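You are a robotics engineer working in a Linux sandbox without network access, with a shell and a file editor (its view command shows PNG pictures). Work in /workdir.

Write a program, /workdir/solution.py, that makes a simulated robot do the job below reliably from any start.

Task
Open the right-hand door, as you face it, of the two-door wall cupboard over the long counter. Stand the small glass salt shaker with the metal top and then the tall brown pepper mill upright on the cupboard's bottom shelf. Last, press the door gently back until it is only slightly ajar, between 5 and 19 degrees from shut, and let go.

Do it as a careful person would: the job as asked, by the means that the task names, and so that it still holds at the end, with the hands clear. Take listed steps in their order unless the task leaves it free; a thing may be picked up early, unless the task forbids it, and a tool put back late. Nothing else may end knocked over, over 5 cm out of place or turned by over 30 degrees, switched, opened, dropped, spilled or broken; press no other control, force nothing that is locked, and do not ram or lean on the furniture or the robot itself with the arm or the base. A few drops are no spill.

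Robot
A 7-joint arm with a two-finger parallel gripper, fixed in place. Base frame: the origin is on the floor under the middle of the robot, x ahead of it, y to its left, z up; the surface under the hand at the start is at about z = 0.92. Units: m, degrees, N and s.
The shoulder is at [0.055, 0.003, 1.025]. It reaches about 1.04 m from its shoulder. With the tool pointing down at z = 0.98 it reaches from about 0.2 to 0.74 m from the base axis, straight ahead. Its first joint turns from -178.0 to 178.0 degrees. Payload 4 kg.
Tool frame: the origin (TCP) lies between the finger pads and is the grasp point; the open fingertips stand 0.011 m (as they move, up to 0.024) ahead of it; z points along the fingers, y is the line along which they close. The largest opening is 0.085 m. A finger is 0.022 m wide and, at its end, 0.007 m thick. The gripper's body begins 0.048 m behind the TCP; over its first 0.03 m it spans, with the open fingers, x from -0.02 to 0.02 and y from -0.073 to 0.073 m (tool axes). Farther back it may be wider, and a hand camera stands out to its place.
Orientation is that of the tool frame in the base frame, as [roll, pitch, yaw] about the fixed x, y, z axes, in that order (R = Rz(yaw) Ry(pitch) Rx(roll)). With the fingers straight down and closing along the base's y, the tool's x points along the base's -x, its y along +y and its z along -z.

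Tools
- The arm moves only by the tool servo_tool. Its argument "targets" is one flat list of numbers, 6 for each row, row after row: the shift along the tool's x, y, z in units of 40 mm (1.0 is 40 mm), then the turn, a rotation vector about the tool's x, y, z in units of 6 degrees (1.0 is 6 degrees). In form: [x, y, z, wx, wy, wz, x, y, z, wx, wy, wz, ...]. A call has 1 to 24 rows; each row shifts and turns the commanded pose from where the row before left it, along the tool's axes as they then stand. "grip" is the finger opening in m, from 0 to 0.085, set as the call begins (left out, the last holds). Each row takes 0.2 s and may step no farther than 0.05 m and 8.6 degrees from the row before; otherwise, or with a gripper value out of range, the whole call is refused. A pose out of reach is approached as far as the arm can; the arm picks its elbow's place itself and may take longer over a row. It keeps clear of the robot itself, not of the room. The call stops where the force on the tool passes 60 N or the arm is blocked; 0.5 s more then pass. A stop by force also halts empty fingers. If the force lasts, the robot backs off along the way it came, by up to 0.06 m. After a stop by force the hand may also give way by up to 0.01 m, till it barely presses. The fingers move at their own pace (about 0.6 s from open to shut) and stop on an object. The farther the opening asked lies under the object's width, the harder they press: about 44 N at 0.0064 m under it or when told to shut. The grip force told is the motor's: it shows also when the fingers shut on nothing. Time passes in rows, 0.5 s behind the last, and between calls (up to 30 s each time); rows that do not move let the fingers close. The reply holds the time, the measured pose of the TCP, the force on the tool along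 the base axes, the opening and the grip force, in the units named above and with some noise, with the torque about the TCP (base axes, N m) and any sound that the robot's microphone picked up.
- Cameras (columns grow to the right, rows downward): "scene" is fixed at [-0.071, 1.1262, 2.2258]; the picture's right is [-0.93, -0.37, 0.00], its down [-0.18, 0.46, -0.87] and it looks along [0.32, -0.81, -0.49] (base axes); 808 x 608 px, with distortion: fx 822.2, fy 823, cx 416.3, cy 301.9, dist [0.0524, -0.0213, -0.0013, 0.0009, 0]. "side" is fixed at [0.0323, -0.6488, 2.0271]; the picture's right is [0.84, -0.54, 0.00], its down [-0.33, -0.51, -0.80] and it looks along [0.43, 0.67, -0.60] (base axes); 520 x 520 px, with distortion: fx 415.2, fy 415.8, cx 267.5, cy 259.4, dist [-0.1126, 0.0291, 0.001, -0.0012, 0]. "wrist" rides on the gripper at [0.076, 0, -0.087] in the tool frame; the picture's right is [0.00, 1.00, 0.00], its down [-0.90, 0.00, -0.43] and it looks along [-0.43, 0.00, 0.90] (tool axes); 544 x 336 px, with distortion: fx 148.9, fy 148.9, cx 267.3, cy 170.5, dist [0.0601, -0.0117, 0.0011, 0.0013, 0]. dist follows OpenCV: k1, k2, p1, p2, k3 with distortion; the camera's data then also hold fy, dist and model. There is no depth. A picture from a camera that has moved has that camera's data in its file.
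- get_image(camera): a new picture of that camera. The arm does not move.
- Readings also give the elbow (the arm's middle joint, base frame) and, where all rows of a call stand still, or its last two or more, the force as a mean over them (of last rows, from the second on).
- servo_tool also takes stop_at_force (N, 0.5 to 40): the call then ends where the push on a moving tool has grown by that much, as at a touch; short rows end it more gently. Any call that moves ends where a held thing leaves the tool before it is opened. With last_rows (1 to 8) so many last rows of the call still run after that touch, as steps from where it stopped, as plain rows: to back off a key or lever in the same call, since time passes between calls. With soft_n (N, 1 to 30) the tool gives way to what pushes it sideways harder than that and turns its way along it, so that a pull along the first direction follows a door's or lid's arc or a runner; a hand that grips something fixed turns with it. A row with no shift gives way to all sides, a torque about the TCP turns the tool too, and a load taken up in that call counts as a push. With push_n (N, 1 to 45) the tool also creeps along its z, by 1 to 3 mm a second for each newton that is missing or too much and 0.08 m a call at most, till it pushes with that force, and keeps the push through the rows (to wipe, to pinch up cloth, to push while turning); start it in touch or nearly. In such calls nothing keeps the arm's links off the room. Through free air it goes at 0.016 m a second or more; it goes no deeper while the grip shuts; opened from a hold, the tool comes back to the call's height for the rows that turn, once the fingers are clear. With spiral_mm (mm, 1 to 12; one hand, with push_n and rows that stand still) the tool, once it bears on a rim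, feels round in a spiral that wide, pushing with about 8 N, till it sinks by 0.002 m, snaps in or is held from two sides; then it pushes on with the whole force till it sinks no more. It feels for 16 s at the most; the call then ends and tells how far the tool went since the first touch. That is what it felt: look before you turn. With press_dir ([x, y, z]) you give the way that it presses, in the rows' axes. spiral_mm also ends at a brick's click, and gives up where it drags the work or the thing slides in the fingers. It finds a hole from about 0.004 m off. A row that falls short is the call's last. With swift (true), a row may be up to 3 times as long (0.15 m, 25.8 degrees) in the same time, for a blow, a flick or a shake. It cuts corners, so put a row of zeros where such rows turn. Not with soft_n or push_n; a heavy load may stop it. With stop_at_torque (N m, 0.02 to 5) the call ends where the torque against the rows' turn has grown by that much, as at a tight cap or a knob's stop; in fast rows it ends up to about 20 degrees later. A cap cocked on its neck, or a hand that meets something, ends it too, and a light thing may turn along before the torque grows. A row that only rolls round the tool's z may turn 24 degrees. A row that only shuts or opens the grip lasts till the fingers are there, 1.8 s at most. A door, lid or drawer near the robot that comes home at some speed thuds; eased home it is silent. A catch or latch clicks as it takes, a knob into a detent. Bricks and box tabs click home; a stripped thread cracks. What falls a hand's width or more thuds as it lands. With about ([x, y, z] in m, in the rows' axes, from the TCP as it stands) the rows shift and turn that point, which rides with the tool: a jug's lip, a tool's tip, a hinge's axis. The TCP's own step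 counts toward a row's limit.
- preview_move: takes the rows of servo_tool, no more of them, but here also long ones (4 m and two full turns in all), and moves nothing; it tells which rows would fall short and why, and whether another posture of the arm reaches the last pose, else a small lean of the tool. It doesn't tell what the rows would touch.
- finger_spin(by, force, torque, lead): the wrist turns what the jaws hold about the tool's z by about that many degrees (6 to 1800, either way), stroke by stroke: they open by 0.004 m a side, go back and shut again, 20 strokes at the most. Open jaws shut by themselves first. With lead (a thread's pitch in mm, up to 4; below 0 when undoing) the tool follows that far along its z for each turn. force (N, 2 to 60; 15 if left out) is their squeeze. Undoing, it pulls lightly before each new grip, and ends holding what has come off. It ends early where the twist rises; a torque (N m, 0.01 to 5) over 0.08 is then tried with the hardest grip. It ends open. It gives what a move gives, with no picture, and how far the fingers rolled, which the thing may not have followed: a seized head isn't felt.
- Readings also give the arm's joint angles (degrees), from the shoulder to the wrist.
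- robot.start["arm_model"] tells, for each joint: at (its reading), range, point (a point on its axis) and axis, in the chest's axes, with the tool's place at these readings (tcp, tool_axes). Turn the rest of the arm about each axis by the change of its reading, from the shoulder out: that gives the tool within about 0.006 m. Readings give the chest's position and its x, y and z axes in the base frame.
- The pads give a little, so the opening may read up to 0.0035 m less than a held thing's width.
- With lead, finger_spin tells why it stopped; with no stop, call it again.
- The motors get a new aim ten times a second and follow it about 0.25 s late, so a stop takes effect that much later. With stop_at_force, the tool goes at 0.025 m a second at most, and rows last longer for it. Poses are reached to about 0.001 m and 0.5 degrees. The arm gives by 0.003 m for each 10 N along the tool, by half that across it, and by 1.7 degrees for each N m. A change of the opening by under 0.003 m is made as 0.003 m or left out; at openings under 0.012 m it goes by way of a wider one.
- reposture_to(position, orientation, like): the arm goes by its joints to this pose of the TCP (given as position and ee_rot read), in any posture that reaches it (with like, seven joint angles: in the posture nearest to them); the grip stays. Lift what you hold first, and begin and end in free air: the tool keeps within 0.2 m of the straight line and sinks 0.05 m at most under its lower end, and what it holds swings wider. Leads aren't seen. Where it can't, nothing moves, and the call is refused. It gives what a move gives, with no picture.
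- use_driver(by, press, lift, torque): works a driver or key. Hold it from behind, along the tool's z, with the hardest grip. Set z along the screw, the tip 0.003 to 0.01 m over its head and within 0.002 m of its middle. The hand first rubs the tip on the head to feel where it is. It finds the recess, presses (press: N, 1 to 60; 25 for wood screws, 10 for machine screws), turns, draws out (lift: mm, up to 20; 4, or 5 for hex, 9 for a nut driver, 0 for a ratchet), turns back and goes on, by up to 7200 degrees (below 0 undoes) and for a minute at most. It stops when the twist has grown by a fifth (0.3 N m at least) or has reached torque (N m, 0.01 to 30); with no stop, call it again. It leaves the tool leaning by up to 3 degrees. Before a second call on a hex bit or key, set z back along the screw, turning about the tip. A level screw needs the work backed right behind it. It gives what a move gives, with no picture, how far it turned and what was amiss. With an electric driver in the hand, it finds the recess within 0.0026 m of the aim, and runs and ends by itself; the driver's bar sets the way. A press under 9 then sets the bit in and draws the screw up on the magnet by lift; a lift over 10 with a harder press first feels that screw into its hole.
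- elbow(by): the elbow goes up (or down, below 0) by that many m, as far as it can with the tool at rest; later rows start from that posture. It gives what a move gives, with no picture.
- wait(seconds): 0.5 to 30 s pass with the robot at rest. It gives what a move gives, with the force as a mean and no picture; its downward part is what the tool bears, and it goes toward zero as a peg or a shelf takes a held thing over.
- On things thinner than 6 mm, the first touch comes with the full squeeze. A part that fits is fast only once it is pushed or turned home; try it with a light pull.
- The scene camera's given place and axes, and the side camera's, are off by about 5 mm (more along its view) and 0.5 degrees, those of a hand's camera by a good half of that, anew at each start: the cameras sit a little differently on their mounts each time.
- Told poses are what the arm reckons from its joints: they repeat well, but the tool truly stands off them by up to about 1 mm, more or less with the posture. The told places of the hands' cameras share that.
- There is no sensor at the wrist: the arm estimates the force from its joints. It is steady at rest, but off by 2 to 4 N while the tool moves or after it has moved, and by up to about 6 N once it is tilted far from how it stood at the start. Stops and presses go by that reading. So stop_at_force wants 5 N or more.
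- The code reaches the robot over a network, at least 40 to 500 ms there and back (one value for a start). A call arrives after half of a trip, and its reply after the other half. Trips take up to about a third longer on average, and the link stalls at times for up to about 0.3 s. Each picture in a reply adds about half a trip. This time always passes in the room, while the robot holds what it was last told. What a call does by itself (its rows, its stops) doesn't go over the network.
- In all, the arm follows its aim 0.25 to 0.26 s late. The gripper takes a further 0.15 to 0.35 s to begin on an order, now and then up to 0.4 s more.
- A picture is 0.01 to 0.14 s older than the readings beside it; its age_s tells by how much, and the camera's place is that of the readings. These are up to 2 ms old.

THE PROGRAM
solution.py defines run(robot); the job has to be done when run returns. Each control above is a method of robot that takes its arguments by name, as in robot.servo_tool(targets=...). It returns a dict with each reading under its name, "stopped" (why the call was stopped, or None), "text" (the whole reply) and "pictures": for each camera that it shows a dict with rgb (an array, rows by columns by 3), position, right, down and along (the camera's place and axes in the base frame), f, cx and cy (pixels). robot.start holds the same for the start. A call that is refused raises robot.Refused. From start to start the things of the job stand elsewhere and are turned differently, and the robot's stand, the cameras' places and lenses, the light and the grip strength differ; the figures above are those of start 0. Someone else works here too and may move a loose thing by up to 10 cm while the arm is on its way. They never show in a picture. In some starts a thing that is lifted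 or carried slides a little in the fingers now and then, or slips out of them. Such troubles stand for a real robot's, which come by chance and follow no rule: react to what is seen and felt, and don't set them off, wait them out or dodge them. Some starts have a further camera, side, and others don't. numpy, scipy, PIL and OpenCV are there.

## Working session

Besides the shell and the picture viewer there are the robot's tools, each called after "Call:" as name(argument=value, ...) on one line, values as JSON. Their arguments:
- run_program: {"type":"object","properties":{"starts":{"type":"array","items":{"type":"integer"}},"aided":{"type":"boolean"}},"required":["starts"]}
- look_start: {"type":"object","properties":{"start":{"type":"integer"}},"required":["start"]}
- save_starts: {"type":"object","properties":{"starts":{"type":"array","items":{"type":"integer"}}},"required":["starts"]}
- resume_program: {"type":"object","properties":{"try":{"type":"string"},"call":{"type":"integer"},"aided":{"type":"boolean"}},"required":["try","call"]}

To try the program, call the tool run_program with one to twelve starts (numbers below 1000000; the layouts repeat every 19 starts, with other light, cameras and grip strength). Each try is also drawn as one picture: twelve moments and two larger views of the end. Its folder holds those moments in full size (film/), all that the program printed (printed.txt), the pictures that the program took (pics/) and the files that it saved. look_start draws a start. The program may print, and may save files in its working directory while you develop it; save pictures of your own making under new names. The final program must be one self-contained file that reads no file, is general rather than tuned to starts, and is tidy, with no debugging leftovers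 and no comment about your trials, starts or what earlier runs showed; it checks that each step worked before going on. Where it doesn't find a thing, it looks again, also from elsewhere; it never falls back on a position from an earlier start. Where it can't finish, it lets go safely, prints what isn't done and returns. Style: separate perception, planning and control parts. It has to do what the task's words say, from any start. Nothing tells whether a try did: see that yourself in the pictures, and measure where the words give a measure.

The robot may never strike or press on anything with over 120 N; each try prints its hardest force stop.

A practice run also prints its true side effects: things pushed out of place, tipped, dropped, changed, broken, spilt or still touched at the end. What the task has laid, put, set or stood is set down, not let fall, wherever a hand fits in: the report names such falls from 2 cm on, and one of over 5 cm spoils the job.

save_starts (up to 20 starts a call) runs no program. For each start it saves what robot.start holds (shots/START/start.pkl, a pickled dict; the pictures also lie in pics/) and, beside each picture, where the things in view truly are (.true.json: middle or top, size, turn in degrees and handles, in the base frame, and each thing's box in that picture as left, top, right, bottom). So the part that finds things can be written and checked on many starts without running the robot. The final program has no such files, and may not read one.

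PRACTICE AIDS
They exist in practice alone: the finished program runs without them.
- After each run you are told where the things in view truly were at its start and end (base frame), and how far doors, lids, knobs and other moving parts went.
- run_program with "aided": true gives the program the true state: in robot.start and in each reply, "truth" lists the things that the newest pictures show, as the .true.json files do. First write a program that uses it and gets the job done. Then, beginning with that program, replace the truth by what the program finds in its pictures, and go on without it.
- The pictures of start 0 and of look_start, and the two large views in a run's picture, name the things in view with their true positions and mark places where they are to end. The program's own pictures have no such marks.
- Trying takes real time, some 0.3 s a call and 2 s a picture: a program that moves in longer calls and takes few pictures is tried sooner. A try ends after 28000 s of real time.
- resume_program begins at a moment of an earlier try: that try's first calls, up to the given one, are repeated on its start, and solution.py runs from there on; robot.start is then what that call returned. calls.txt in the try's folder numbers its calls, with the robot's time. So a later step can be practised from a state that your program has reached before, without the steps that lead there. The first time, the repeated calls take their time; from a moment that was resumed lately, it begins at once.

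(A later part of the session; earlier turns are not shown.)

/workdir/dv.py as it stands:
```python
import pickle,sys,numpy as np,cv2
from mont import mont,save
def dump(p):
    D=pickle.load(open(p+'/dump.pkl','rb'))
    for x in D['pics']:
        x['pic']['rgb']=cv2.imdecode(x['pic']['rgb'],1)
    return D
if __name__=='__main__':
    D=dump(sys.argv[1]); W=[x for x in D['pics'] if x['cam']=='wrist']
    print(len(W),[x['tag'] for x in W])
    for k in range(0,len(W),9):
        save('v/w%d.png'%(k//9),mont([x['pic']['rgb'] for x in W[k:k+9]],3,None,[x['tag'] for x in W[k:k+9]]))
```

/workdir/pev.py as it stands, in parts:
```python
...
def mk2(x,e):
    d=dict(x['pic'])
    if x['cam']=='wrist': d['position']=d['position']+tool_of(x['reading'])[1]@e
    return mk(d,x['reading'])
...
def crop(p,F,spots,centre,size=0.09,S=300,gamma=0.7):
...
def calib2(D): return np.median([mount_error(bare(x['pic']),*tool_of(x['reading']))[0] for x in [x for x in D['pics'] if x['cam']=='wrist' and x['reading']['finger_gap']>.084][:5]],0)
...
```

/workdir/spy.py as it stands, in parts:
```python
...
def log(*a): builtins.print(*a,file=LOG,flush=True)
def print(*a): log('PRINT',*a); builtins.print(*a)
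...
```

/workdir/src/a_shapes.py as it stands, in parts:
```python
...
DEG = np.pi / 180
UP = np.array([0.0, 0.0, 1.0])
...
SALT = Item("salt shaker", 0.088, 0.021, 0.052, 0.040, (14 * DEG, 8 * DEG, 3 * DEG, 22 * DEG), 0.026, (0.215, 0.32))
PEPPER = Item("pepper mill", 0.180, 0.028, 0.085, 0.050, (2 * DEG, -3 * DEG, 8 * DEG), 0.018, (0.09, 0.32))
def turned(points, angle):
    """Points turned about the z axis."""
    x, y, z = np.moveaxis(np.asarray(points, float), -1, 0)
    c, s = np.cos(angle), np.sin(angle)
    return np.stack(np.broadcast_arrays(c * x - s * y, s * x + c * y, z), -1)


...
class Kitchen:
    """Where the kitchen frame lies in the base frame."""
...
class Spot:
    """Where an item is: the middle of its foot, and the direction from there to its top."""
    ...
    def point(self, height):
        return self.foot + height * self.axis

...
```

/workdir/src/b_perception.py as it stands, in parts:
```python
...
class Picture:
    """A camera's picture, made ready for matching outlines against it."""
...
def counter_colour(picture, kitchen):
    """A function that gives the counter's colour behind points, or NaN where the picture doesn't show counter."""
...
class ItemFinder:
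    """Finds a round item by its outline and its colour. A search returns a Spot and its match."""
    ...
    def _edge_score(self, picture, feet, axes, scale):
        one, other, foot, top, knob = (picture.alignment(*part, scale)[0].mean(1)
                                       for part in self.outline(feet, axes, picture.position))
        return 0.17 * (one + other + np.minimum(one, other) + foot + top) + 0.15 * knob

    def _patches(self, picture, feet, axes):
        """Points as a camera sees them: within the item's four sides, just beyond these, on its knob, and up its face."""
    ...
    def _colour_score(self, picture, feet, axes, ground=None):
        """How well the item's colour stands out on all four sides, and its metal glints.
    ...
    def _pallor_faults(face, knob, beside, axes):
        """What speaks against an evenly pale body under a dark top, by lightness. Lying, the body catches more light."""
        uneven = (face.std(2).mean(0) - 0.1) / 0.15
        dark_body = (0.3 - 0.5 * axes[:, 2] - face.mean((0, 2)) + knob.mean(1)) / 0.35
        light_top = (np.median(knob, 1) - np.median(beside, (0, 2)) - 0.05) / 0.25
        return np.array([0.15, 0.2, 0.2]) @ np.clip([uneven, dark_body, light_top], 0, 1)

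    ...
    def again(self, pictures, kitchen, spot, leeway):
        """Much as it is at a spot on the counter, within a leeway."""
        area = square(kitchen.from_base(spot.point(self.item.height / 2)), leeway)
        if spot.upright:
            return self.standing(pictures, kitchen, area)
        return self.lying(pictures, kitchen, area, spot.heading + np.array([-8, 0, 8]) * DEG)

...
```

```bash
cd /workdir; grep -h -E 'handling|FORCED' runs/019_start9*/log.txt | cut -c1-150; grep -vE ' pic |review n1' runs/019_start100/log.txt | cut -c1-190 | sed -n 20,150p
```

```text
* handling style 0.140 Pick c2.9 L2 E1 [1.197 0.044 0.135 0.541 0.   ] | Place c8.3 L2 E0 [0.066 0.308 0.072 0.   ] 13.0s
FORCED DROP
* handling style -0.209 Pick c10.6 L3 E1 [ 1.008 -0.018  0.138  1.17   0.068] | Place c21.5 L3 E0 [0.061 0.317 0.182 0.   ] 22.9s
* handling style -0.052 Pick c1.5 L1 E1 [1.045 0.012 0.121 0.402 0.   ] | Place c6.0 L1 E0 [ 0.086  0.212 -0.002  0.   ] 9.0s
FORCED DROP
* handling style -0.052 Pick c7.1 L4 E2 [ 1.163 -0.023  0.129  1.736  0.032] | Place c13.9 L2 E0 [ 0.086  0.197 -0.077  0.   ] 19.7s
* handling style 0.140 Pick c4.8 L2 E1 [-1.223 -0.063  0.116  0.565  0.   ] | Place c9.8 L1 E0 [0.085 0.306 0.098 0.   ] 10.9s
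FORCED DROP
* handling style 0.052 Pick c4.1 L2 E1 [-1.067 -0.058  0.103  1.462  0.   ] | Place c10.3 L1 E0 [0.082 0.32  0.315 0.   ] 29.4s
* handling style -0.052 Pick c1.6 L1 E1 [0.595 0.079 0.127 0.464 0.   ] | Place c5.8 L1 E0 [0.099 0.228 0.149 0.   ] 9.4s
FORCED DROP
* handling style -0.052 Pick c3.3 L2 E0 [ 0.589 -0.086  0.129  1.463  0.   ] | Place c8.6 L1 E0 [0.1   0.226 0.109 0.   ] 12.1s
* handling style 0.140 Pick c3.4 L2 E1 [1.511 0.041 0.129 0.474 0.   ] | Place c8.8 L2 E0 [0.074 0.269 0.192 0.   ] 10.1s
FORCED DROP
* handling style 0.052 Pick c6.3 L5 E0 [ 1.558 -0.048  0.13   1.626  0.   ] | Place c11.5 L2 E0 [0.081 0.319 0.261 0.   ] 32.5s
* handling style 0.035 Pick c1.4 L2 E0 [ 0.8   -0.095  0.118  0.489  0.   ] | Place c6.4 L1 E0 [0.086 0.201 0.01  0.   ] 8.0s
FORCED DROP
* handling style -0.209 Pick c5.4 L5 E0 [ 0.827 -0.079  0.128  1.636  0.   ] | Place c12.1 L3 E0 [ 0.074  0.169 -0.271  0.   ] 14.8s
* handling style 0.140 Pick c3.4 L2 E1 [ 1.235 -0.02   0.094  0.483  0.   ] | Place c8.8 L1 E0 [0.065 0.295 0.136 0.   ] 8.1s
FORCED DROP
* handling style 0.052 Pick c4.1 L2 E0 [ 1.261 -0.062  0.126  1.436  0.   ] | Place c9.2 L2 E0 [0.085 0.31  0.167 0.   ] 28.1s
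* handling style -0.052 Pick c2.3 L2 E0 [ 0.474 -0.046  0.141  0.366  0.   ] | Place c6.7 L2 E0 [ 0.108  0.164 -0.025  0.   ] 10.4s
FORCED DROP
* handling style -0.384 Pick c5.5 L1 E0 [ 0.465 -0.094  0.131  1.025  0.043] | Place c15.8 L2 E0 [0.068 0.192 0.041 0.   ] 36.4s
* handling style 0.244 Pick c2.2 L3 E0 [1.755 0.002 0.093 0.631 0.   ] | Place c7.7 L2 E0 [0.073 0.306 0.174 0.   ] 13.2s
FORCED DROP
* handling style 0.140 Pick c4.7 L3 E0 [ 1.68  -0.039  0.106  1.415  0.   ] | Place c10.2 L2 E0 [0.097 0.32  0.284 0.   ] 19.9s
* handling style -0.052 Pick c2.4 L2 E1 [1.016 0.096 0.092 0.549 0.   ] | Place c6.7 L2 E0 [0.102 0.226 0.331 0.   ] 14.5s
FORCED DROP
* handling style 0.008 Drag c4.5 L2 E0 [ 0.012  0.167  0.611  0.036 -0.118] | None 6.0s
* handling style -0.052 Pick c2.8 L2 E0 [1.228 0.001 0.126 1.559 0.   ] | Place c8.3 L1 E0 [ 0.099  0.196 -0.276  0.   ] 7.4s
  15 servo t69 pull_door r8  [0.2538, 0.028, 1.5502] F [2.4, -1.6, 2.6] g 0.0112 28.6 [  48  -58   24  106  141  -30 -129]  
  16 servo t71 pull_door r8  [0.2671, -0.0995, 1.5501] F [2.9, 0.0, 2.0] g 0.0116 28.7 [  61  -63   41   88  148  -55 -129]  
  17 servo t74 set_gap r4 {'grip': 0.032} [0.2658, -0.0994, 1.5494] F [-1.6, -1.2, 3.0] g 0.0319 0.1 [  60  -63   41   88  148  -54 -129]  
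  18 servo t76 pull_door r5  [0.2156, -0.1742, 1.5491] F [-0.6, -1.1, 0.6] g 0.0319 0.1 [  59  -66   43   76  151  -69 -135]  
* door 100.1 m0.27 n3 true 100.0 0.0s
  22 servo t81 set_gap r4 {'grip': 0.085} [0.2159, -0.1738, 1.5493] F [-0.7, -1.1, 0.7] g 0.0851 0.0 [  59  -66   43   76  151  -69 -135]  
* locate sup0.35 close0.00 salt [0.245 0.116 0.964] up true ([0.252, 0.12, 0.964], 0) 1.2s
* locate sup0.90 close0.00 pepp [0.218 0.014 1.01 ] up true ([0.226, 0.015, 1.01], 0) 1.3s
* handling style 0.960 Pick c3.5 L3 E1 [-0.817  0.067  0.117  1.059  0.008] | SetDown c6.6 L1 E0 [-0.22   0.207 -0.717  0.   ] 159.0s
  26 servo t115 travel r8  [0.2906, -0.1202, 1.3433] F [-3.4, -1.7, 4.1] g 0.0851 0.0 [  20  -63   41  121  152  -38 -121]  
  27 elbow t116 travel r0 {'by': 0.011} [0.2902, -0.1199, 1.3439] F [-0.8, -2.1, 1.5] g 0.0851 0.1 [  19  -62   41  121  150  -39 -119]  
  28 servo t119 travel r10  [0.5548, -0.1802, 1.3316] F [-2.0, 0.2, 2.4] g 0.0851 0.0 [  48  -20   48  124  141   34 -129]  
  29 servo t124 travel r18  [0.2065, 0.1701, 1.1535] F [-0.2, -1.1, 2.0] g 0.0851 0.1 [  32   -4  -44   97   22  102 -121]  
* locate sup0.59 close0.53 salt [0.254 0.118 0.964] up true ([0.252, 0.12, 0.964], 0) 2.7s
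* locate sup0.93 close0.70 pepp [0.227 0.017 1.01 ] up true ([0.226, 0.015, 1.01], 0) 3.6s
  33 servo t132 grip_item r10  [0.2306, 0.1432, 1.0245] F [-2.2, -0.5, 2.9] g 0.0851 0.1 [  34    3  -47  120   29   82 -138]  
* again m0.71 salt [0.253 0.119 0.964] up true ([0.252, 0.12, 0.964], 0) 0.1s
* again m0.61 salt [0.253 0.119 0.964] up true ([0.252, 0.12, 0.964], 0) 0.1s
  35 servo t136 grip_item r10 {'stop_at_force': 10} [0.2521, 0.1199, 0.9716] F [-2.1, -1.1, 1.6] g 0.0851 0.1 [  33    7  -44  129   35   72 -144]  
  36 servo t139 grip_item r4 {'grip': 0.0} [0.2522, 0.1188, 0.9714] F [-1.7, -0.5, 2.2] g 0.0384 28.5 [  33    7  -44  129   35   72 -144]  
  37 servo t143 lift r15  [0.3172, 0.1177, 1.1741] F [-1.0, -0.8, -0.8] g 0.0384 28.4 [  22   -5  -34   96   31   95 -103]  
  38 servo t145 put r6  [0.3276, 0.1185, 1.0693] F [-1.7, -0.5, 0.3] g 0.0384 28.7 [  23    0  -36  112   34   80 -116]  
FORCED DROP
  39 servo t147 put r4 {'grip': 0.085} [0.398, 0.1177, 1.0689] F [-3.0, -0.3, 1.8] g 0.0851 0.1 [  20    7  -32  106   39   77 -111]  thud
  40 servo t149 put r6  [0.3976, 0.1173, 1.1699] F [-1.9, -2.6, 2.0] g 0.0851 0.0 [ 19   3 -31  91  36  91 -98]  
PRINT Trouble: forced drop.
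  41 wait t152 note_loss r0 {'seconds': 2.0} [0.3976, 0.1175, 1.1697] F [-1.9, -2.6, 2.0] g 0.0851 0.2 [ 19   3 -31  91  36  91 -98]  
* locate sup1.08 close0.66 salt [0.404 0.089 0.938] lie-28 true ([0.402, 0.088, 0.939], 93) 10.0s
* locate sup1.02 close0.38 pepp [0.227 0.014 1.01 ] up true ([0.226, 0.015, 1.01], 0) 1.1s
* handling style 0.008 Drag c4.5 L1 E0 [ 0.043  0.008  1.446  0.042 -0.075] | None 15.8s
  45 servo t173 travel r6  [0.3932, 0.0945, 1.16] F [-0.1, -1.8, 2.0] g 0.0851 0.1 [  5   0 -17  86   7  88 -49]  
* locate sup1.08 close0.67 salt [0.406 0.088 0.938] lie-26 true ([0.402, 0.088, 0.939], 93) 9.9s
* locate sup0.96 close0.15 pepp [0.218 0.014 1.01 ] up true ([0.226, 0.015, 1.01], 0) 1.0s
  49 servo t188 set_gap r4 {'grip': 0.062} [0.3931, 0.0948, 1.1598] F [-0.3, -2.0, 1.9] g 0.0623 0.0 [  5   0 -17  86   7  88 -49]  
  50 servo t191 grip_item r10  [0.3975, 0.0922, 1.0244] F [-0.6, -0.9, 1.8] g 0.0623 0.1 [  5   5 -16 106   7  64 -50]  
* again m0.37 salt [0.404 0.088 0.938] lie-25 true ([0.402, 0.088, 0.939], 93) 0.1s
* again m0.51 salt [0.405 0.088 0.938] lie-25 true ([0.402, 0.088, 0.939], 93) 0.0s
  52 servo t195 grip_item r10 {'stop_at_force': 10} [0.4025, 0.0891, 0.9608] F [-1.3, -1.5, 0.6] g 0.0623 0.1 [  5  10 -16 114  10  52 -51]  
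  53 servo t198 grip_item r4 {'grip': 0.0} [0.4026, 0.0892, 0.9613] F [-0.9, -1.2, 1.1] g 0.038 28.9 [  5   9 -16 114  10  52 -51]  
  54 servo t201 slide_free r11 {'stop_at_force': 15} [0.3279, 0.0885, 0.9615] F [0.2, -1.0, 2.4] g 0.038 28.6 [  7   0 -17 124   7  51 -53]  
  55 servo t204 set_gap r4 {'grip': 0.062} [0.3272, 0.0886, 0.9613] F [0.1, -1.4, 1.8] g 0.0619 0.2 [  7   0 -17 124   7  51 -53]  
  56 servo t207 slide_free r12  [0.3287, 0.0887, 1.152] F [0.1, -0.7, 0.0] g 0.0619 0.0 [  6  -8 -15  94   3  88 -46]  
  57 servo t209 set_gap r4 {'grip': 0.085} [0.3287, 0.0887, 1.1517] F [0.1, -0.8, 0.1] g 0.0847 0.1 [  6  -8 -15  94   3  88 -46]  
* locate sup0.92 close0.51 salt [0.329 0.087 0.938] lie-27 true ([0.327, 0.087, 0.939], 93) 9.3s
* locate sup1.04 close0.38 pepp [0.229 0.016 1.01 ] up true ([0.226, 0.015, 1.01], 0) 1.0s
* handling style 0.140 Pick c3.6 L1 E0 [-0.478 -0.017  0.122  1.499  0.   ] | Place c8.6 L1 E0 [0.1   0.32  0.319 0.   ] 9.2s
  61 servo t230 travel r2  [0.3584, 0.0721, 1.1598] F [-1.8, -0.5, -0.7] g 0.0847 0.0 [  4  -3 -11  88   2  92 -42]  
* locate sup0.75 close0.34 salt [0.328 0.085 0.938] lie-27 true ([0.327, 0.087, 0.939], 93) 8.9s
* locate sup0.97 close0.32 pepp [0.23  0.015 1.01 ] up true ([0.226, 0.015, 1.01], 0) 1.0s
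  65 servo t243 set_gap r4 {'grip': 0.07} [0.358, 0.0722, 1.1596] F [-2.0, -0.6, -0.2] g 0.0699 0.0 [  4  -3 -12  88   2  92 -42]  
  66 servo t247 grip_item r12  [0.3461, 0.0777, 1.0089] F [1.0, -2.0, 0.9] g 0.0699 0.1 [  1   8  -9 106  -5  74 -35]  
* again m0.37 salt [0.307 0.095 0.938] lie-26 true ([0.327, 0.087, 0.939], 93) 0.1s
* again m0.23 salt [0.311 0.094 0.938] lie-26 true ([0.327, 0.087, 0.939], 93) 0.0s
  68 servo t252 grip_item r12 {'stop_at_force': 10} [0.3176, 0.0898, 0.946] F [0.5, -0.5, 1.4] g 0.0699 0.0 [  2  10 -10 118  -6  62 -36]  
  69 servo t254 grip_item r4 {'grip': 0.0} [0.3179, 0.09, 0.9467] F [-0.6, -0.7, 0.8] g 0.0391 28.5 [  2  10 -10 118  -6  62 -36]  
  70 servo t258 lift r14  [0.317, 0.0905, 1.1559] F [0.8, -0.9, -0.8] g 0.0391 28.7 [  2   1  -9  87  -7 101 -39]  
  71 servo t263 travel r24  [0.5088, 0.2372, 1.4867] F [-1.5, -1.8, 1.1] g 0.0391 27.9 [ 21  -1 -24  59  35  66 -32]  
  72 servo t265 travel r5  [0.548, 0.2682, 1.5558] F [-1.7, -3.2, 0.2] g 0.0391 29.2 [ 19  -1 -21  62  32  43 -28]  
* held drop 0.0639 m0.10 was 0.0520 true (np.float64(0.0348), 2) 0.0s
  74 servo t274 put r24 {'stop_at_force': 10} [0.6989, 0.3164, 1.5596] F [-3.3, -3.0, 0.7] g 0.0391 28.7 [ 24  23 -21  31  36  48 -21]  
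  75 servo t275 put r3 {'stop_at_force': 10} [0.7192, 0.323, 1.555] F [-3.2, -3.3, 1.7] g 0.0391 28.4 [ 25  27 -21  26  36  49 -19]  
  76 wait t277 put r0 {'seconds': 0.5} [0.7188, 0.3224, 1.5555] F [-3.2, -2.9, 1.4] g 0.0391 28.3 [ 25  27 -21  26  36  49 -19]  
  77 servo t282 put r24 {'stop_at_force': 6} [0.7185, 0.3223, 1.5312] F [-3.6, -0.2, 1.0] g 0.0391 28.0 [ 23  23 -19  37  37  42 -24]  
  78 servo t286 put r15 {'stop_at_force': 6} [0.7177, 0.3231, 1.5164] F [-2.3, -2.6, 1.8] g 0.0391 28.2 [ 22  22 -21  42  40  39 -28]  
  79 servo t292 retrace r24  [0.588, 0.2796, 1.5675] F [-0.7, -2.6, 1.9] g 0.0391 28.1 [ 19   5 -22  54  34  44 -27]  
  80 servo t294 retrace r6  [0.5465, 0.2664, 1.5675] F [-2.4, -2.9, 2.1] g 0.0391 28.6 [ 18  -1 -22  59  32  44 -27]  
PRINT Trouble: nothing bears the salt shaker.
* plan Place c1.8 L1 E0 [0.1   0.32  0.344 0.   ] 0.7s
  81 servo t300 put r24  [0.3585, 0.2661, 1.1414] F [-1.2, -2.6, 0.3] g 0.038 25.6 [ 18 -15 -34 115  24  42 -49]  
  82 servo t302 put r4  [0.3278, 0.2664, 1.071] F [-1.0, -0.9, 0.2] g 0.038 26.1 [ 16 -11 -41 122  26  39 -57]  
FORCED DROP
  83 servo t304 put r4 {'grip': 0.085} [0.398, 0.2659, 1.0708] F [-2.4, -2.2, 2.5] g 0.0847 0.1 [ 13  -4 -36 118  30  35 -52]  thud
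  84 servo t306 put r6  [0.3977, 0.2659, 1.1717] F [-0.7, -1.1, -0.1] g 0.0847 0.0 [ 15  -8 -31 102  16  52 -35]  
PRINT Trouble: forced drop.
  85 wait t309 note_loss r0 {'seconds': 2.0} [0.3977, 0.2658, 1.1712] F [-0.8, -1.1, -0.1] g 0.0847 0.0 [ 15  -8 -31 102  16  52 -35]  
* locate sup0.29 close0.45 salt [0.419 0.287 0.938] lie15 true ([0.417, 0.285, 0.939], 93) 8.4s
* locate sup0.93 close0.02 pepp [0.219 0.015 1.01 ] up true ([0.226, 0.015, 1.01], 0) 0.8s
* handling style 0.140 Pick c3.8 L2 E0 [ 0.264 -0.107  0.129  1.504  0.   ] | Place c8.2 L2 E0 [0.1   0.32  0.284 0.   ] 7.7s
  89 servo t330 travel r7  [0.4491, 0.2823, 1.1707] F [-1.7, -0.8, 0.8] g 0.0847 0.1 [ 19  -1  -2  98 -29  53  49]  
  90 servo t333 travel r10  [0.4508, 0.2956, 1.16] F [-0.1, -0.5, 0.9] g 0.0847 0.1 [ 38  22  -1  58   2  96 -23]  
* locate sup0.31 close0.47 salt [0.42  0.286 0.938] lie16 true ([0.417, 0.285, 0.939], 93) 8.7s
* locate sup0.99 close0.01 pepp [0.218 0.014 1.01 ] up true ([0.226, 0.015, 1.01], 0) 0.8s
  94 servo t347 set_gap r4 {'grip': 0.07} [0.4509, 0.2955, 1.1596] F [0.2, -0.6, 1.1] g 0.0699 0.0 [ 38  22  -1  58   2  96 -23]  
  95 servo t350 grip_item r12  [0.4397, 0.2916, 1.0095] F [0.4, -1.7, 2.9] g 0.0699 0.1 [ 34  33  -2  69  -3  88 -20]  
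* again m0.49 salt [0.42  0.286 0.938] lie16 true ([0.417, 0.285, 0.939], 93) 0.1s
* again m0.47 salt [0.42  0.286 0.938] lie15 true ([0.417, 0.285, 0.939], 93) 0.0s
  97 servo t354 grip_item r10 {'stop_at_force': 10} [0.4269, 0.2877, 0.9467] F [0.6, -0.8, 1.5] g 0.0699 0.0 [ 34  34  -2  79  -3  78 -19]  
  98 servo t357 grip_item r4 {'grip': 0.0} [0.427, 0.2876, 0.947] F [0.6, -0.7, 1.4] g 0.0372 29.1 [ 34  34  -2  79  -3  78 -19]  
  99 servo t361 lift r16  [0.321, 0.2876, 1.1574] F [0.2, -1.7, 0.8] g 0.0369 28.7 [ 40  18  -5  66  -4 106 -30]  
  100 servo t363 travel r15  [0.3353, 0.286, 1.2058] F [-1.4, -1.6, 0.6] g 0.0008 2.9 [ 46   4  -7  75   9  90 -36] stopped in row 8: the held thing left the tool; the commanded pose is  thu
PRINT Trouble: the item slipped out of the fingers.
  101 servo t366 set_gap r4 {'grip': 0.085} [0.3353, 0.2861, 1.2059] F [-1.7, -1.5, 0.7] g 0.0851 0.1 [ 46   4  -7  75   9  90 -36]  
  102 wait t369 note_loss r0 {'seconds': 2.0} [0.3353, 0.2861, 1.2059] F [-1.7, -1.5, 0.7] g 0.0851 0.2 [ 46   4  -7  75   9  90 -36]  
* locate sup0.60 close0.68 salt [0.37  0.285 0.938] lie6 true ([0.368, 0.284, 0.939], 93) 9.6s
* locate sup0.96 close0.07 pepp [0.218 0.015 1.01 ] up true ([0.226, 0.015, 1.01], 0) 1.0s
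* handling style 0.140 Pick c3.2 L1 E0 [ 0.111 -0.058  0.128  1.557  0.   ] | Place c7.8 L2 E0 [0.099 0.318 0.33  0.   ] 8.3s
  106 servo t391 travel r3  [0.4032, 0.2883, 1.1607] F [-1.0, -1.4, 1.7] g 0.0851 0.1 [ 38  19  -3  63   1  98 -34]  
* locate sup0.56 close0.65 salt [0.371 0.282 0.938] lie1 true ([0.368, 0.284, 0.939], 93) 9.9s
* locate sup0.96 close0.19 pepp [0.218 0.014 1.01 ] up true ([0.226, 0.015, 1.01], 0) 0.9s
  110 servo t405 travel r1  [0.4043, 0.2836, 1.1584] F [-1.0, -1.0, 0.0] g 0.0851 0.0 [ 39  18  -2  64   1  97 -39]  
  111 servo t407 set_gap r4 {'grip': 0.07} [0.4042, 0.2836, 1.1588] F [-1.0, -1.1, 0.0] g 0.0705 0.0 [ 39  18  -2  64   1  97 -39]  
  112 servo t410 grip_item r12  [0.3913, 0.2826, 1.0106] F [-0.1, -1.0, 0.4] g 0.0705 0.1 [ 34  26  -3  81  -5  82 -34]  
* again m0.59 salt [0.369 0.285 0.938] lie10 true ([0.368, 0.284, 0.939], 93) 0.1s
* again m0.61 salt [0.369 0.285 0.938] lie9 true ([0.368, 0.284, 0.939], 93) 0.0s
  114 servo t415 grip_item r14 {'stop_at_force': 10} [0.3775, 0.286, 0.9475] F [-1.9, -0.4, 1.6] g 0.0705 0.0 [ 35  29  -5  88  -4  73 -29]  
  115 servo t418 grip_item r4 {'grip': 0.0} [0.3776, 0.286, 0.948] F [-1.8, -0.8, 1.7] g 0.0376 28.0 [ 35  29  -5  88  -4  73 -29]  
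  116 servo t420 lift r15  [0.3405, 0.2857, 1.046] F [-0.5, -2.6, -0.9] g 0.0253 1.4 [ 37  20  -6  83  -4  86 -33] stopped in row 8: the held thing left the tool; the commanded pose is  
  117 servo t422 set_gap r4 {'grip': 0.085} [0.3403, 0.2857, 1.046] F [-0.9, -2.4, -1.2] g 0.0851 0.2 [ 37  20  -6  83  -4  87 -33]  
  118 wait t425 note_loss r0 {'seconds': 2.0} [0.3403, 0.2857, 1.046] F [-0.9, -2.4, -1.2] g 0.0851 0.1 [ 37  20  -6  83  -4  87 -33]  
  119 servo t428 lift r7  [0.3187, 0.2854, 1.1565] F [0.1, -2.2, 0.3] g 0.0851 0.0 [ 38  17  -6  67  -5 105 -36]  
PRINT Trouble: the item slipped out of the fingers.
* locate sup0.85 close0.66 salt [0.375 0.228 0.938] lie11 true ([0.373, 0.227, 0.939], 93) 8.9s
* locate sup1.56 close0.89 pepp [0.23  0.019 1.01 ] up true ([0.226, 0.015, 1.01], 0) 1.0s
* handling style 0.140 Pick c3.3 L1 E0 [ 0.192 -0.064  0.128  1.554  0.   ] | Place c7.8 L2 E0 [0.1   0.32  0.299 0.   ] 6.9s
  123 servo t448 travel r4  [0.4088, 0.2344, 1.161] F [-2.4, -2.0, 0.7] g 0.0851 0.1 [ 32  14  -4  69   2  96 -24]  
* locate sup0.87 close0.68 salt [0.375 0.228 0.938] lie10 true ([0.373, 0.227, 0.939], 93) 9.0s
* locate sup0.96 close0.04 pepp [0.218 0.014 1.01 ] up true ([0.226, 0.015, 1.01], 0) 0.8s
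  127 servo t462 set_gap r4 {'grip': 0.07} [0.4085, 0.2345, 1.1606] F [-2.9, -1.9, 1.2] g 0.0705 0.0 [ 32  14  -4  69   2  96 -24]  
  128 servo t465 grip_item r12  [0.3947, 0.2315, 1.0086] F [-0.6, -0.5, 0.4] g 0.0705 0.2 [ 29  23  -4  86  -3  81 -22]  
* again m0.72 salt [0.375 0.228 0.938] lie14 true ([0.373, 0.227, 0.939], 93) 0.1s
* again m0.68 salt [0.375 0.228 0.938] lie13 true ([0.373, 0.227, 0.939], 93) 0.0s
  130 servo t470 grip_item r11 {'stop_at_force': 10} [0.3826, 0.2302, 0.9465] F [0.4, -0.8, 0.9] g 0.0705 0.2 [ 29  25  -5  94  -2  71 -20]  
  131 servo t472 grip_item r4 {'grip': 0.0} [0.3825, 0.2301, 0.9466] F [0.5, -1.0, 0.9] g 0.0372 28.4 [ 29  25  -5  94  -2  71 -20]  
  132 servo t476 lift r15  [0.3189, 0.2299, 1.1556] F [0.0, -1.4, -1.3] g 0.0372 27.9 [ 32  12  -7  74  -4 104 -26]  
  133 servo t480 travel r17  [0.3544, 0.2052, 1.2636] F [-1.7, -0.5, 0.8] g 0.0372 27.8 [ 35 -23 -12 102  21  58 -34]  
  134 servo t485 travel r20  [0.549, 0.2693, 1.5552] F [-1.8, -3.2, 1.9] g 0.0372 28.1 [ 28  -1 -14  61  37  45 -32]  
* held drop 0.0486 m0.19 was 0.0520 true (np.float64(0.0542), 0) 0.0s
  136 servo t493 put r24 {'stop_at_force': 10} [0.7027, 0.3197, 1.5474] F [-2.9, -3.2, 1.5] g 0.0372 27.8 [ 27  22 -14  35  34  45 -23]  
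  137 servo t495 put r2 {'stop_at_force': 10} [0.7164, 0.3234, 1.5442] F [-3.3, -2.5, 2.1] g 0.0372 28.3 [ 27  25 -14  32  34  46 -22]  
  138 wait t496 put r0 {'seconds': 0.5} [0.7164, 0.3234, 1.5442] F [-3.2, -2.5, 2.0] g 0.0372 27.8 [ 27  25 -14  32  34  46 -22]  
  139 servo t501 put r24 {'stop_at_force': 6} [0.7151, 0.3236, 1.5322] F [-2.6, -3.3, 2.4] g 0.0372 27.9 [ 27  23 -13  38  34  42 -25] stopped in row 19: the force on the tool changed by as 
```

```bash
cd /workdir; grep -vE ' pic |review n1' runs/019_start100/log.txt | cut -c1-190 | sed -n 151,185p; cat > s1.py <<'E'
from pev import *
D=dump('runs/019_start100'); e=calib2(D); W=[x for x in D['pics'] if x['cam']=='wrist' and x['call'] in(46,51,62,67,73)]
ims=[]
for x in W:
    P=mk2(x,e); K=Kitchen(*x['kitchen']); F=ItemFinder(SALT); t=np.array(x['truth']['salt shaker']['centre']); ax=turned([1,0,-.06],-27*DEG); sp=Spot(t-ax*.044,ax)
    if x['call']==73: sp=Spot(t-UP*.044); ims.append(crop(P,F,[sp],t,size=.08,S=380)); continue
    S=[]
    for lw in (0.002,0.03):
        s,m=F.again([P],K,sp,lw); f,a=s.foot[None],s.axis[None]; S.append(s)
        pt=F._patches(P,f,a); (inside,si),(beside,sb),(knob,sk),(face,sf)=map(P.colour,pt)
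        fa,kn,be=face[...,0],knob[...,0],beside[...,0]
        print(x['call'],s.point(.044)-t,'m %.2f'%m,'edge',F._edge_score(P,f,a,Picture.FINE),'col',F._colour_score(P,f,a),F._colour_score(P,f,a,counter_colour(P,K)),'pal',F._pallor_faults(fa,kn,be,a),sf.all(),sk.all(),sb.mean())
    ims.append(crop(P,F,S,t,size=.08,S=380))
cv2.imwrite('v/a.png',np.hstack(ims)[...,::-1])
E
python3 s1.py
```

```text
  140 servo t503 set_gap r4 {'grip': 0.06} [0.7152, 0.3236, 1.5322] F [-3.9, -3.9, 2.5] g 0.06 0.1 [ 27  23 -13  37  34  42 -24]  
  141 servo t509 put r24  [0.5493, 0.2715, 1.5567] F [-2.3, -2.2, 1.5] g 0.06 0.0 [ 28   0 -14  60  36  45 -31]  
* standing m0.28 salt [0.729 0.327 1.522] up true ([0.724, 0.324, 1.522], 0) 0.0s
  143 servo t511 set_gap r4 {'grip': 0.085} [0.5496, 0.2713, 1.5568] F [-2.4, -2.2, 1.6] g 0.0847 0.0 [ 28   0 -14  60  36  45 -31]  
* locate sup0.96 close0.00 pepp [0.219 0.014 1.01 ] up true ([0.226, 0.015, 1.01], 0) 0.9s
* handling style 0.035 Pick c3.5 L2 E1 [1.439 0.088 0.101 0.549 0.   ] | Place c8.9 L2 E0 [ 0.102  0.208 -0.003  0.   ] 6.1s
  147 servo t524 travel r14  [0.3296, 0.2142, 1.2388] F [-1.5, -2.4, 1.8] g 0.0847 0.1 [ 52 -38   8 127  10  25  -6]  
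  148 servo t527 travel r11  [0.2167, -0.0809, 1.1604] F [0.0, -0.4, -0.1] g 0.0847 0.0 [ 81 -84  34 103  13  98  34]  
  149 elbow t531 travel r0 {'by': 0.307} [0.2162, -0.0806, 1.161] F [-0.7, -1.3, 1.1] g 0.0847 0.0 [ 49 -34  88 104 -18 105 112]  
* locate sup0.99 close0.72 pepp [0.227 0.017 1.01 ] up true ([0.226, 0.015, 1.01], 0) 1.0s
  153 servo t538 grip_item r12  [0.2196, -0.0428, 1.0117] F [0.4, -3.0, 2.4] g 0.0847 0.0 [ 65 -68 115 123  -9  81 122]  
* again m0.79 pepp [0.227 0.017 1.01 ] up true ([0.226, 0.015, 1.01], 0) 0.0s
* again m0.75 pepp [0.227 0.017 1.01 ] up true ([0.226, 0.015, 1.01], 0) 0.0s
  155 servo t542 grip_item r9 {'stop_at_force': 10} [0.2273, 0.0172, 1.0055] F [-0.4, -2.3, 1.6] g 0.0847 0.0 [ 69 -69 116 133 -11  68 124]  
  156 servo t544 grip_item r4 {'grip': 0.0} [0.2271, 0.0171, 1.0056] F [-0.5, -2.3, 1.2] g 0.0485 28.7 [ 69 -69 116 133 -11  68 124]  
  157 servo t548 lift r16  [0.3151, 0.0173, 1.2152] F [0.4, -2.8, -1.7] g 0.0485 28.2 [ 72 -48  90 115 -39  82 106]  
  158 servo t551 travel r18  [0.3593, 0.123, 1.3187] F [-0.9, -2.9, 0.4] g 0.0224 2.7 [ 52 -36  59 126 -72  59 109] stopped in row 10: the held thing left the tool; the commanded pose is thu
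PRINT Trouble: the item slipped out of the fingers.
  159 servo t553 set_gap r4 {'grip': 0.085} [0.3596, 0.1228, 1.3187] F [-1.9, -2.9, -0.8] g 0.0851 0.0 [ 52 -36  59 126 -72  59 109]  thud
  160 wait t556 note_loss r0 {'seconds': 2.0} [0.3596, 0.1228, 1.3187] F [-1.8, -2.9, -0.7] g 0.0851 0.0 [ 52 -36  59 126 -72  59 109]  
* locate pepper mill NONE ([0.094, 0.631, 0.026], 92) 6.7s
* plan View c0.7 L1 E0 [0.508 0.977 0.335] 0.6s
  164 servo t569 travel r12  [0.1954, 0.0313, 1.1982] F [-2.1, -1.1, 3.2] g 0.0851 0.0 [-11 -44  11 110 -18  90  46]  
* locate pepper mill NONE ([0.094, 0.631, 0.026], 92) 6.7s
* plan View c0.2 L1 E0 [0.549 0.949 0.335] 0.3s
  168 servo t580 travel r3  [0.1706, 0.1031, 1.1916] F [-1.3, -1.8, 2.6] g 0.0851 0.1 [-14 -50   0 112 -24  92  39]  
* locate pepper mill NONE ([0.094, 0.631, 0.026], 92) 6.7s
* plan View c0.5 L1 E0 [0.171 0.961 0.335] 0.4s
  172 servo t592 travel r10  [0.15, -0.1795, 1.1937] F [-3.1, -1.9, 1.9] g 0.0851 0.1 [ -2 -43  43 101   1  90  53]  
* locate pepper mill NONE ([0.094, 0.631, 0.026], 92) 6.6s
* plan View c1.1 L1 E0 [1.123 0.895 0.335] 0.8s
  176 servo t605 travel r17  [0.2483, 0.3152, 1.1814] F [-0.3, -2.6, 0.7] g 0.0851 0.0 [ -4 -25 -30 108 -38  65  45]  
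* locate pepper mill NONE ([0.094, 0.631, 0.026], 92) 6.8s
* plan View c0.6 L1 E0 [0.445 0.967 0.335] 0.6s
  180 servo t618 travel r10  [0.1884, 0.0407, 1.1939] F [-1.0, 0.5, -0.2] g 0.0851 0.0 [-10 -47   9 111 -17  89  39]  
46 [ 0.004  0.    -0.001] m 0.67 edge [0.3] col [0.4] [0.367] pal [0.] True True 1.0
46 [ 0.004  0.    -0.001] m 0.67 edge [0.298] col [0.4] [0.37] pal [0.] True True 1.0
51 [ 0.002 -0.    -0.001] m 0.37 edge [0.26] col [0.34] [0.112] pal [0.] True True 1.0
51 [ 0.002 -0.    -0.001] m 0.37 edge [0.263] col [0.34] [0.11] pal [0.] True True 1.0
62 [ 0.001 -0.002 -0.001] m 0.34 edge [0.196] col [0.341] [0.146] pal [0.] True True 1.0
62 [ 0.001 -0.002 -0.001] m 0.34 edge [0.196] col [0.341] [0.147] pal [0.] True True 1.0
67 [ 0.001 -0.001 -0.001] m 0.40 edge [0.329] col [0.352] [0.073] pal [0.] True True 1.0
67 [ 0.001 -0.    -0.001] m 0.40 edge [0.329] col [0.352] [0.072] pal [0.] True True 1.0
```

View /workdir/v/a.png

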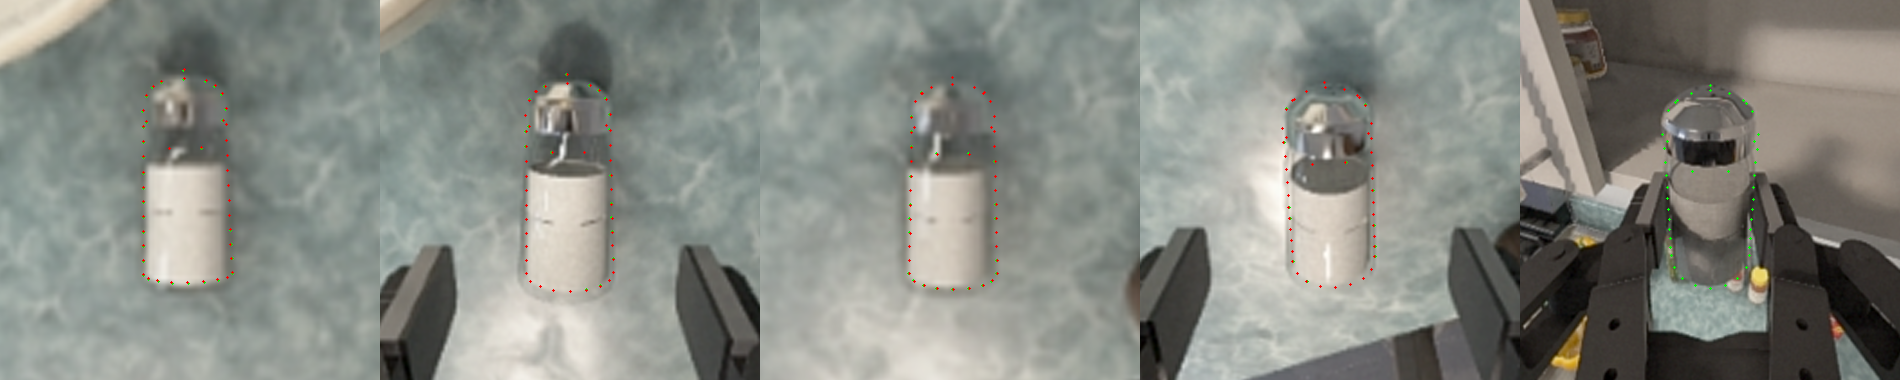

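```bash
cd /workdir; grep -h "held drop" runs/01[1-9]*/log.txt | sed 's/np.float64//' | grep -v None | tr -d '(),' | awk '{e=($4-$9)*1000; printf "%6.1f  est %s %s was %s true %s tilt %s\n", e,$4,$5,$7,$9,$10}' | sort -n | awk 'NR<=8 || NR>n-0 {print} ' n=$(grep -h "held drop" runs/01[1-9]*/log.txt | grep -vc None | awk '{print $1-8}'); grep -h "held drop" runs/01[1-9]*/log.txt | grep -vc None; echo slid; grep -h "held drop" runs/01[1-9]*/log.txt | sed 's/np.float64//' | grep -v None | tr -d '(),' | awk '($9-$7)>0.005 {print}'
cat > s2.py <<'E'
from pev import *
import re
ItemFinder.lying0=ItemFinder.lying
for d in sorted(glob.glob('runs/01[1-9]*')):
    try: D=dump(d); e=calib2(D)
    except Exception as ex: continue
    L=open(d+'/log.txt').read().split('\n')
    W=[x for x in D['pics'] if x['cam']=='wrist' and x['tag'].endswith('grip_item')]
    for b in W:
        k=[i for i,l in enumerate(L) if l.startswith('  %d pic'%(b['call']))][0]; m=re.match(r'\* again m(\S+) (\w+) \[(.*?)\] lie(\S+) true (.*)',L[k+1])
        if not m: continue
        it=SALT if m[2]=='salt' else PEPPER; c=np.array(m[3].split(),float); ax=turned([1,0,-.04],float(m[4])*DEG)
        T=b['truth'].get(it.name); t=np.array(T['centre']) if T else c
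        P=mk2(b,e); K=Kitchen(*b['kitchen']); F=ItemFinder(it); sp=Spot(c-ax*it.height/2,ax)
        cc=counter_colour
        s1,m1=F.again([P],K,sp,0.03)
        counter_colour=lambda *a:None
        s,m2=F.again([P],K,sp,0.03); counter_colour=cc
        ed=F._edge_score(P,s.foot[None],s.axis[None],Picture.FINE)[0]
        print('edge %.2f plain %.2f err %5.1f | wary %.2f err %5.1f'%(ed,m2,np.linalg.norm((s.point(it.height/2)-t)[:2])*1000,m1,np.linalg.norm((s1.point(it.height/2)-t)[:2])*1000),d[5:],b['call'],it.name[:4],flush=True)
E
timeout 550 python3 s2.py | sort > o1.txt; head -24 o1.txt; wc -l o1.txt; awk '$6>8' o1.txt
```

```text
  -8.2  est 0.0449 m0.16 was 0.0520 true 0.0531 tilt 2
  -7.7  est 0.0459 m0.14 was 0.0520 true 0.0536 tilt 1
  -6.4  est 0.0472 m0.14 was 0.0520 true 0.0536 tilt 172
  -6.3  est 0.0454 m0.12 was 0.0520 true 0.0517 tilt 2
  -6.3  est 0.0460 m0.18 was 0.0520 true 0.0523 tilt 2
  -5.7  est 0.0459 m0.17 was 0.0520 true 0.0516 tilt 0
  -5.6  est 0.0486 m0.19 was 0.0520 true 0.0542 tilt 0
  -5.4  est 0.0483 m0.17 was 0.0520 true 0.0537 tilt 2
   1.0  est 0.0535 m0.22 was 0.0520 true 0.0525 tilt 1
   1.0  est 0.0971 m0.16 was 0.0850 true 0.0961 tilt 2
   1.3  est 0.0527 m0.24 was 0.0520 true 0.0514 tilt 0
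   1.8  est 0.0514 m0.09 was 0.0520 true 0.0496 tilt 1
   8.5  est 0.1568 m0.07 was 0.0850 true 0.1483 tilt 3
  23.5  est 0.0752 m0.19 was 0.0520 true 0.0517 tilt 0
  27.2  est 0.0794 m0.23 was 0.0520 true 0.0522 tilt 0
  29.1  est 0.0639 m0.10 was 0.0520 true 0.0348 tilt 2
75
slid
* held drop 0.1568 m0.07 was 0.0850 true 0.1483 3 0.0s
* held drop 0.0896 m0.25 was 0.0850 true 0.0912 0 0.0s
* held drop 0.0537 m0.16 was 0.0520 true 0.0573 2 0.0s
* held drop 0.1229 m0.19 was 0.0850 true 0.1233 1 0.0s
* held drop 0.0984 m0.19 was 0.0850 true 0.098 0 0.0s
* held drop 0.0901 m0.15 was 0.0850 true 0.0921 0 0.0s
* held drop 0.0971 m0.16 was 0.0850 true 0.0961 2 0.0s
* held drop 0.0904 m0.22 was 0.0850 true 0.0926 1 0.0s
edge 0.19 plain 0.38 err  22.0 | wary 0.38 err  22.0 019_start100 67 salt
edge 0.20 plain 0.42 err  31.5 | wary 0.42 err  31.5 014_start66 93 salt
edge 0.24 plain 0.38 err   6.4 | wary 0.38 err   6.4 014_start74 56 salt
edge 0.26 plain 0.37 err   2.1 | wary 0.37 err   2.1 019_start100 51 salt
edge 0.26 plain 0.59 err   1.7 | wary 0.59 err   1.7 015_start82 51 salt
edge 0.28 plain 0.49 err   3.2 | wary 0.49 err   3.2 019_start100 96 salt
edge 0.28 plain 0.58 err   1.9 | wary 0.58 err   1.9 015_start69 53 salt
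edge 0.28 plain 0.66 err   1.3 | wary 0.66 err   1.3 019_start95 49 salt
edge 0.29 plain 0.65 err   2.2 | wary 0.65 err   2.2 016_start76 63 salt
edge 0.29 plain 0.68 err   0.4 | wary 0.68 err   0.4 014_start66 74 salt
edge 0.30 plain 0.61 err   3.2 | wary 0.61 err   3.2 014_start70 48 salt
edge 0.30 plain 0.62 err   2.8 | wary 0.62 err   2.8 016_start85 67 salt
edge 0.30 plain 0.70 err   1.4 | wary 0.70 err   1.4 019_start94 51 salt
edge 0.30 plain 0.70 err   2.6 | wary 0.70 err   2.6 016_start76 49 salt
edge 0.31 plain 0.33 err   0.7 | wary 0.33 err   0.7 017_start92 101 pepp
edge 0.31 plain 0.66 err   3.4 | wary 0.66 err   3.4 016_start85 51 salt
edge 0.31 plain 0.68 err   0.3 | wary 0.68 err   0.3 015_start66 81 salt
edge 0.31 plain 0.70 err   3.1 | wary 0.70 err   3.1 016_start83 47 salt
edge 0.31 plain 0.70 err   3.5 | wary 0.70 err   3.5 016_start84 52 salt
edge 0.31 plain 0.71 err   2.4 | wary 0.71 err   2.4 016_start84 84 salt
edge 0.32 plain 0.45 err   1.2 | wary 0.45 err   1.2 015_start76 48 salt
edge 0.32 plain 0.48 err   2.0 | wary 0.48 err   2.0 015_start76 62 salt
edge 0.32 plain 0.62 err   5.1 | wary 0.62 err   5.1 014_start75 52 salt
edge 0.32 plain 0.70 err   1.8 | wary 0.70 err   1.8 016_start84 101 salt
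56 o1.txt
edge 0.19 plain 0.38 err  22.0 | wary 0.38 err  22.0 019_start100 67 salt
edge 0.20 plain 0.42 err  31.5 | wary 0.42 err  31.5 014_start66 93 salt
```

```bash
cd /workdir && ls && wc -l src/*.py && cat build.sh && cat sub.py && cat sm.sh
```

```text
R.pkl
__pycache__
aid_job.py
bres.sh
build.sh
cam.py
cand0.pkl
cand1.pkl
dv.py
ed.py
ex1.py
exlib.py
exp0.py
exp1.py
feat0.pkl
feat1.pkl
heads.pkl
kin.py
mont.py
o1.txt
o2.txt
old_c_planning.txt
old_d_control.txt
p1.py
p10.py
p11.py
p12.py
p13.py
p2.py
p3.py
p4.py
p5.py
p6.py
p7.py
p8.py
p9.py
pev.py
pics
plan0.py
q1.py
q2.py
q3.py
q4.py
q5.py
q6.py
r1.py
r10.py
r11.py
r12.py
r13.py
r14.py
r2.py
r3.py
r4.py
r5.py
r6.py
r7.py
r8.py
r9.py
resume.py
resume_head.py
rows0.pkl
rows1.pkl
runs
s1.py
s2.py
s3.py
shots
sm.sh
solution.py
spy.py
src
src_bak1
src_bak2
src_bak3
src_bak4
start0
sub.py
summ.py
t1.py
t10.py
t11.py
t12.py
t13.py
t14.py
t15.py
t16.py
t17.py
t18.py
t19.py
t2.py
t20.py
t21.py
t22.py
t3.py
t4.py
t5.py
t6.py
t7.py
t8.py
t9.py
v
views2.pkl
  269 src/a_shapes.py
  457 src/b_perception.py
  714 src/c_planning.py
  114 src/d_control.py
  391 src/e_job.py
 1945 total
#!/bin/bash
# build.sh final | spy [NOSIDE] [DROPS]
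cd /workdir; cat src/[a-e]_*.py > solution.py
if [ "$1" = spy ]; then printf '\nNOSIDE=%s; DROPS=%s\n' "${2:-False}" "${3:-()}" >> solution.py; cat spy.py >> solution.py; fi
python -m py_compile solution.py && python -m pyflakes solution.py 2>/dev/null | head
def sub(f,pairs):
    s=open(f).read()
    for a,b in pairs:
        assert s.count(a)==1,(f,a,s.count(a))
        s=s.replace(a,b)
    open(f,'w').write(s)
def between(f,a,b,new):
    s=open(f).read(); i=s.index(a); j=s.index(b,i) if b else len(s)
    open(f,'w').write(s[:i]+new+s[j:])
#!/bin/bash
# compact summary of the logs of one batch
for d in runs/$1_start*; do echo "== $d $(tail -1 $d/log.txt)"; grep -E '^\*|PRINT|FORCED|REFUSED|Error|stopped' $d/log.txt | grep -vE 'review n1|review n250.*-> [A-Z][a-z]+ c|changed by as much as was ask.*XX' | grep -vE "${2:-^$}" | sed -E 's/np\.float64//g; s/\(.err., array//; s/ [0-9.]+s$//' | cut -c1-${3:-150}; done
```

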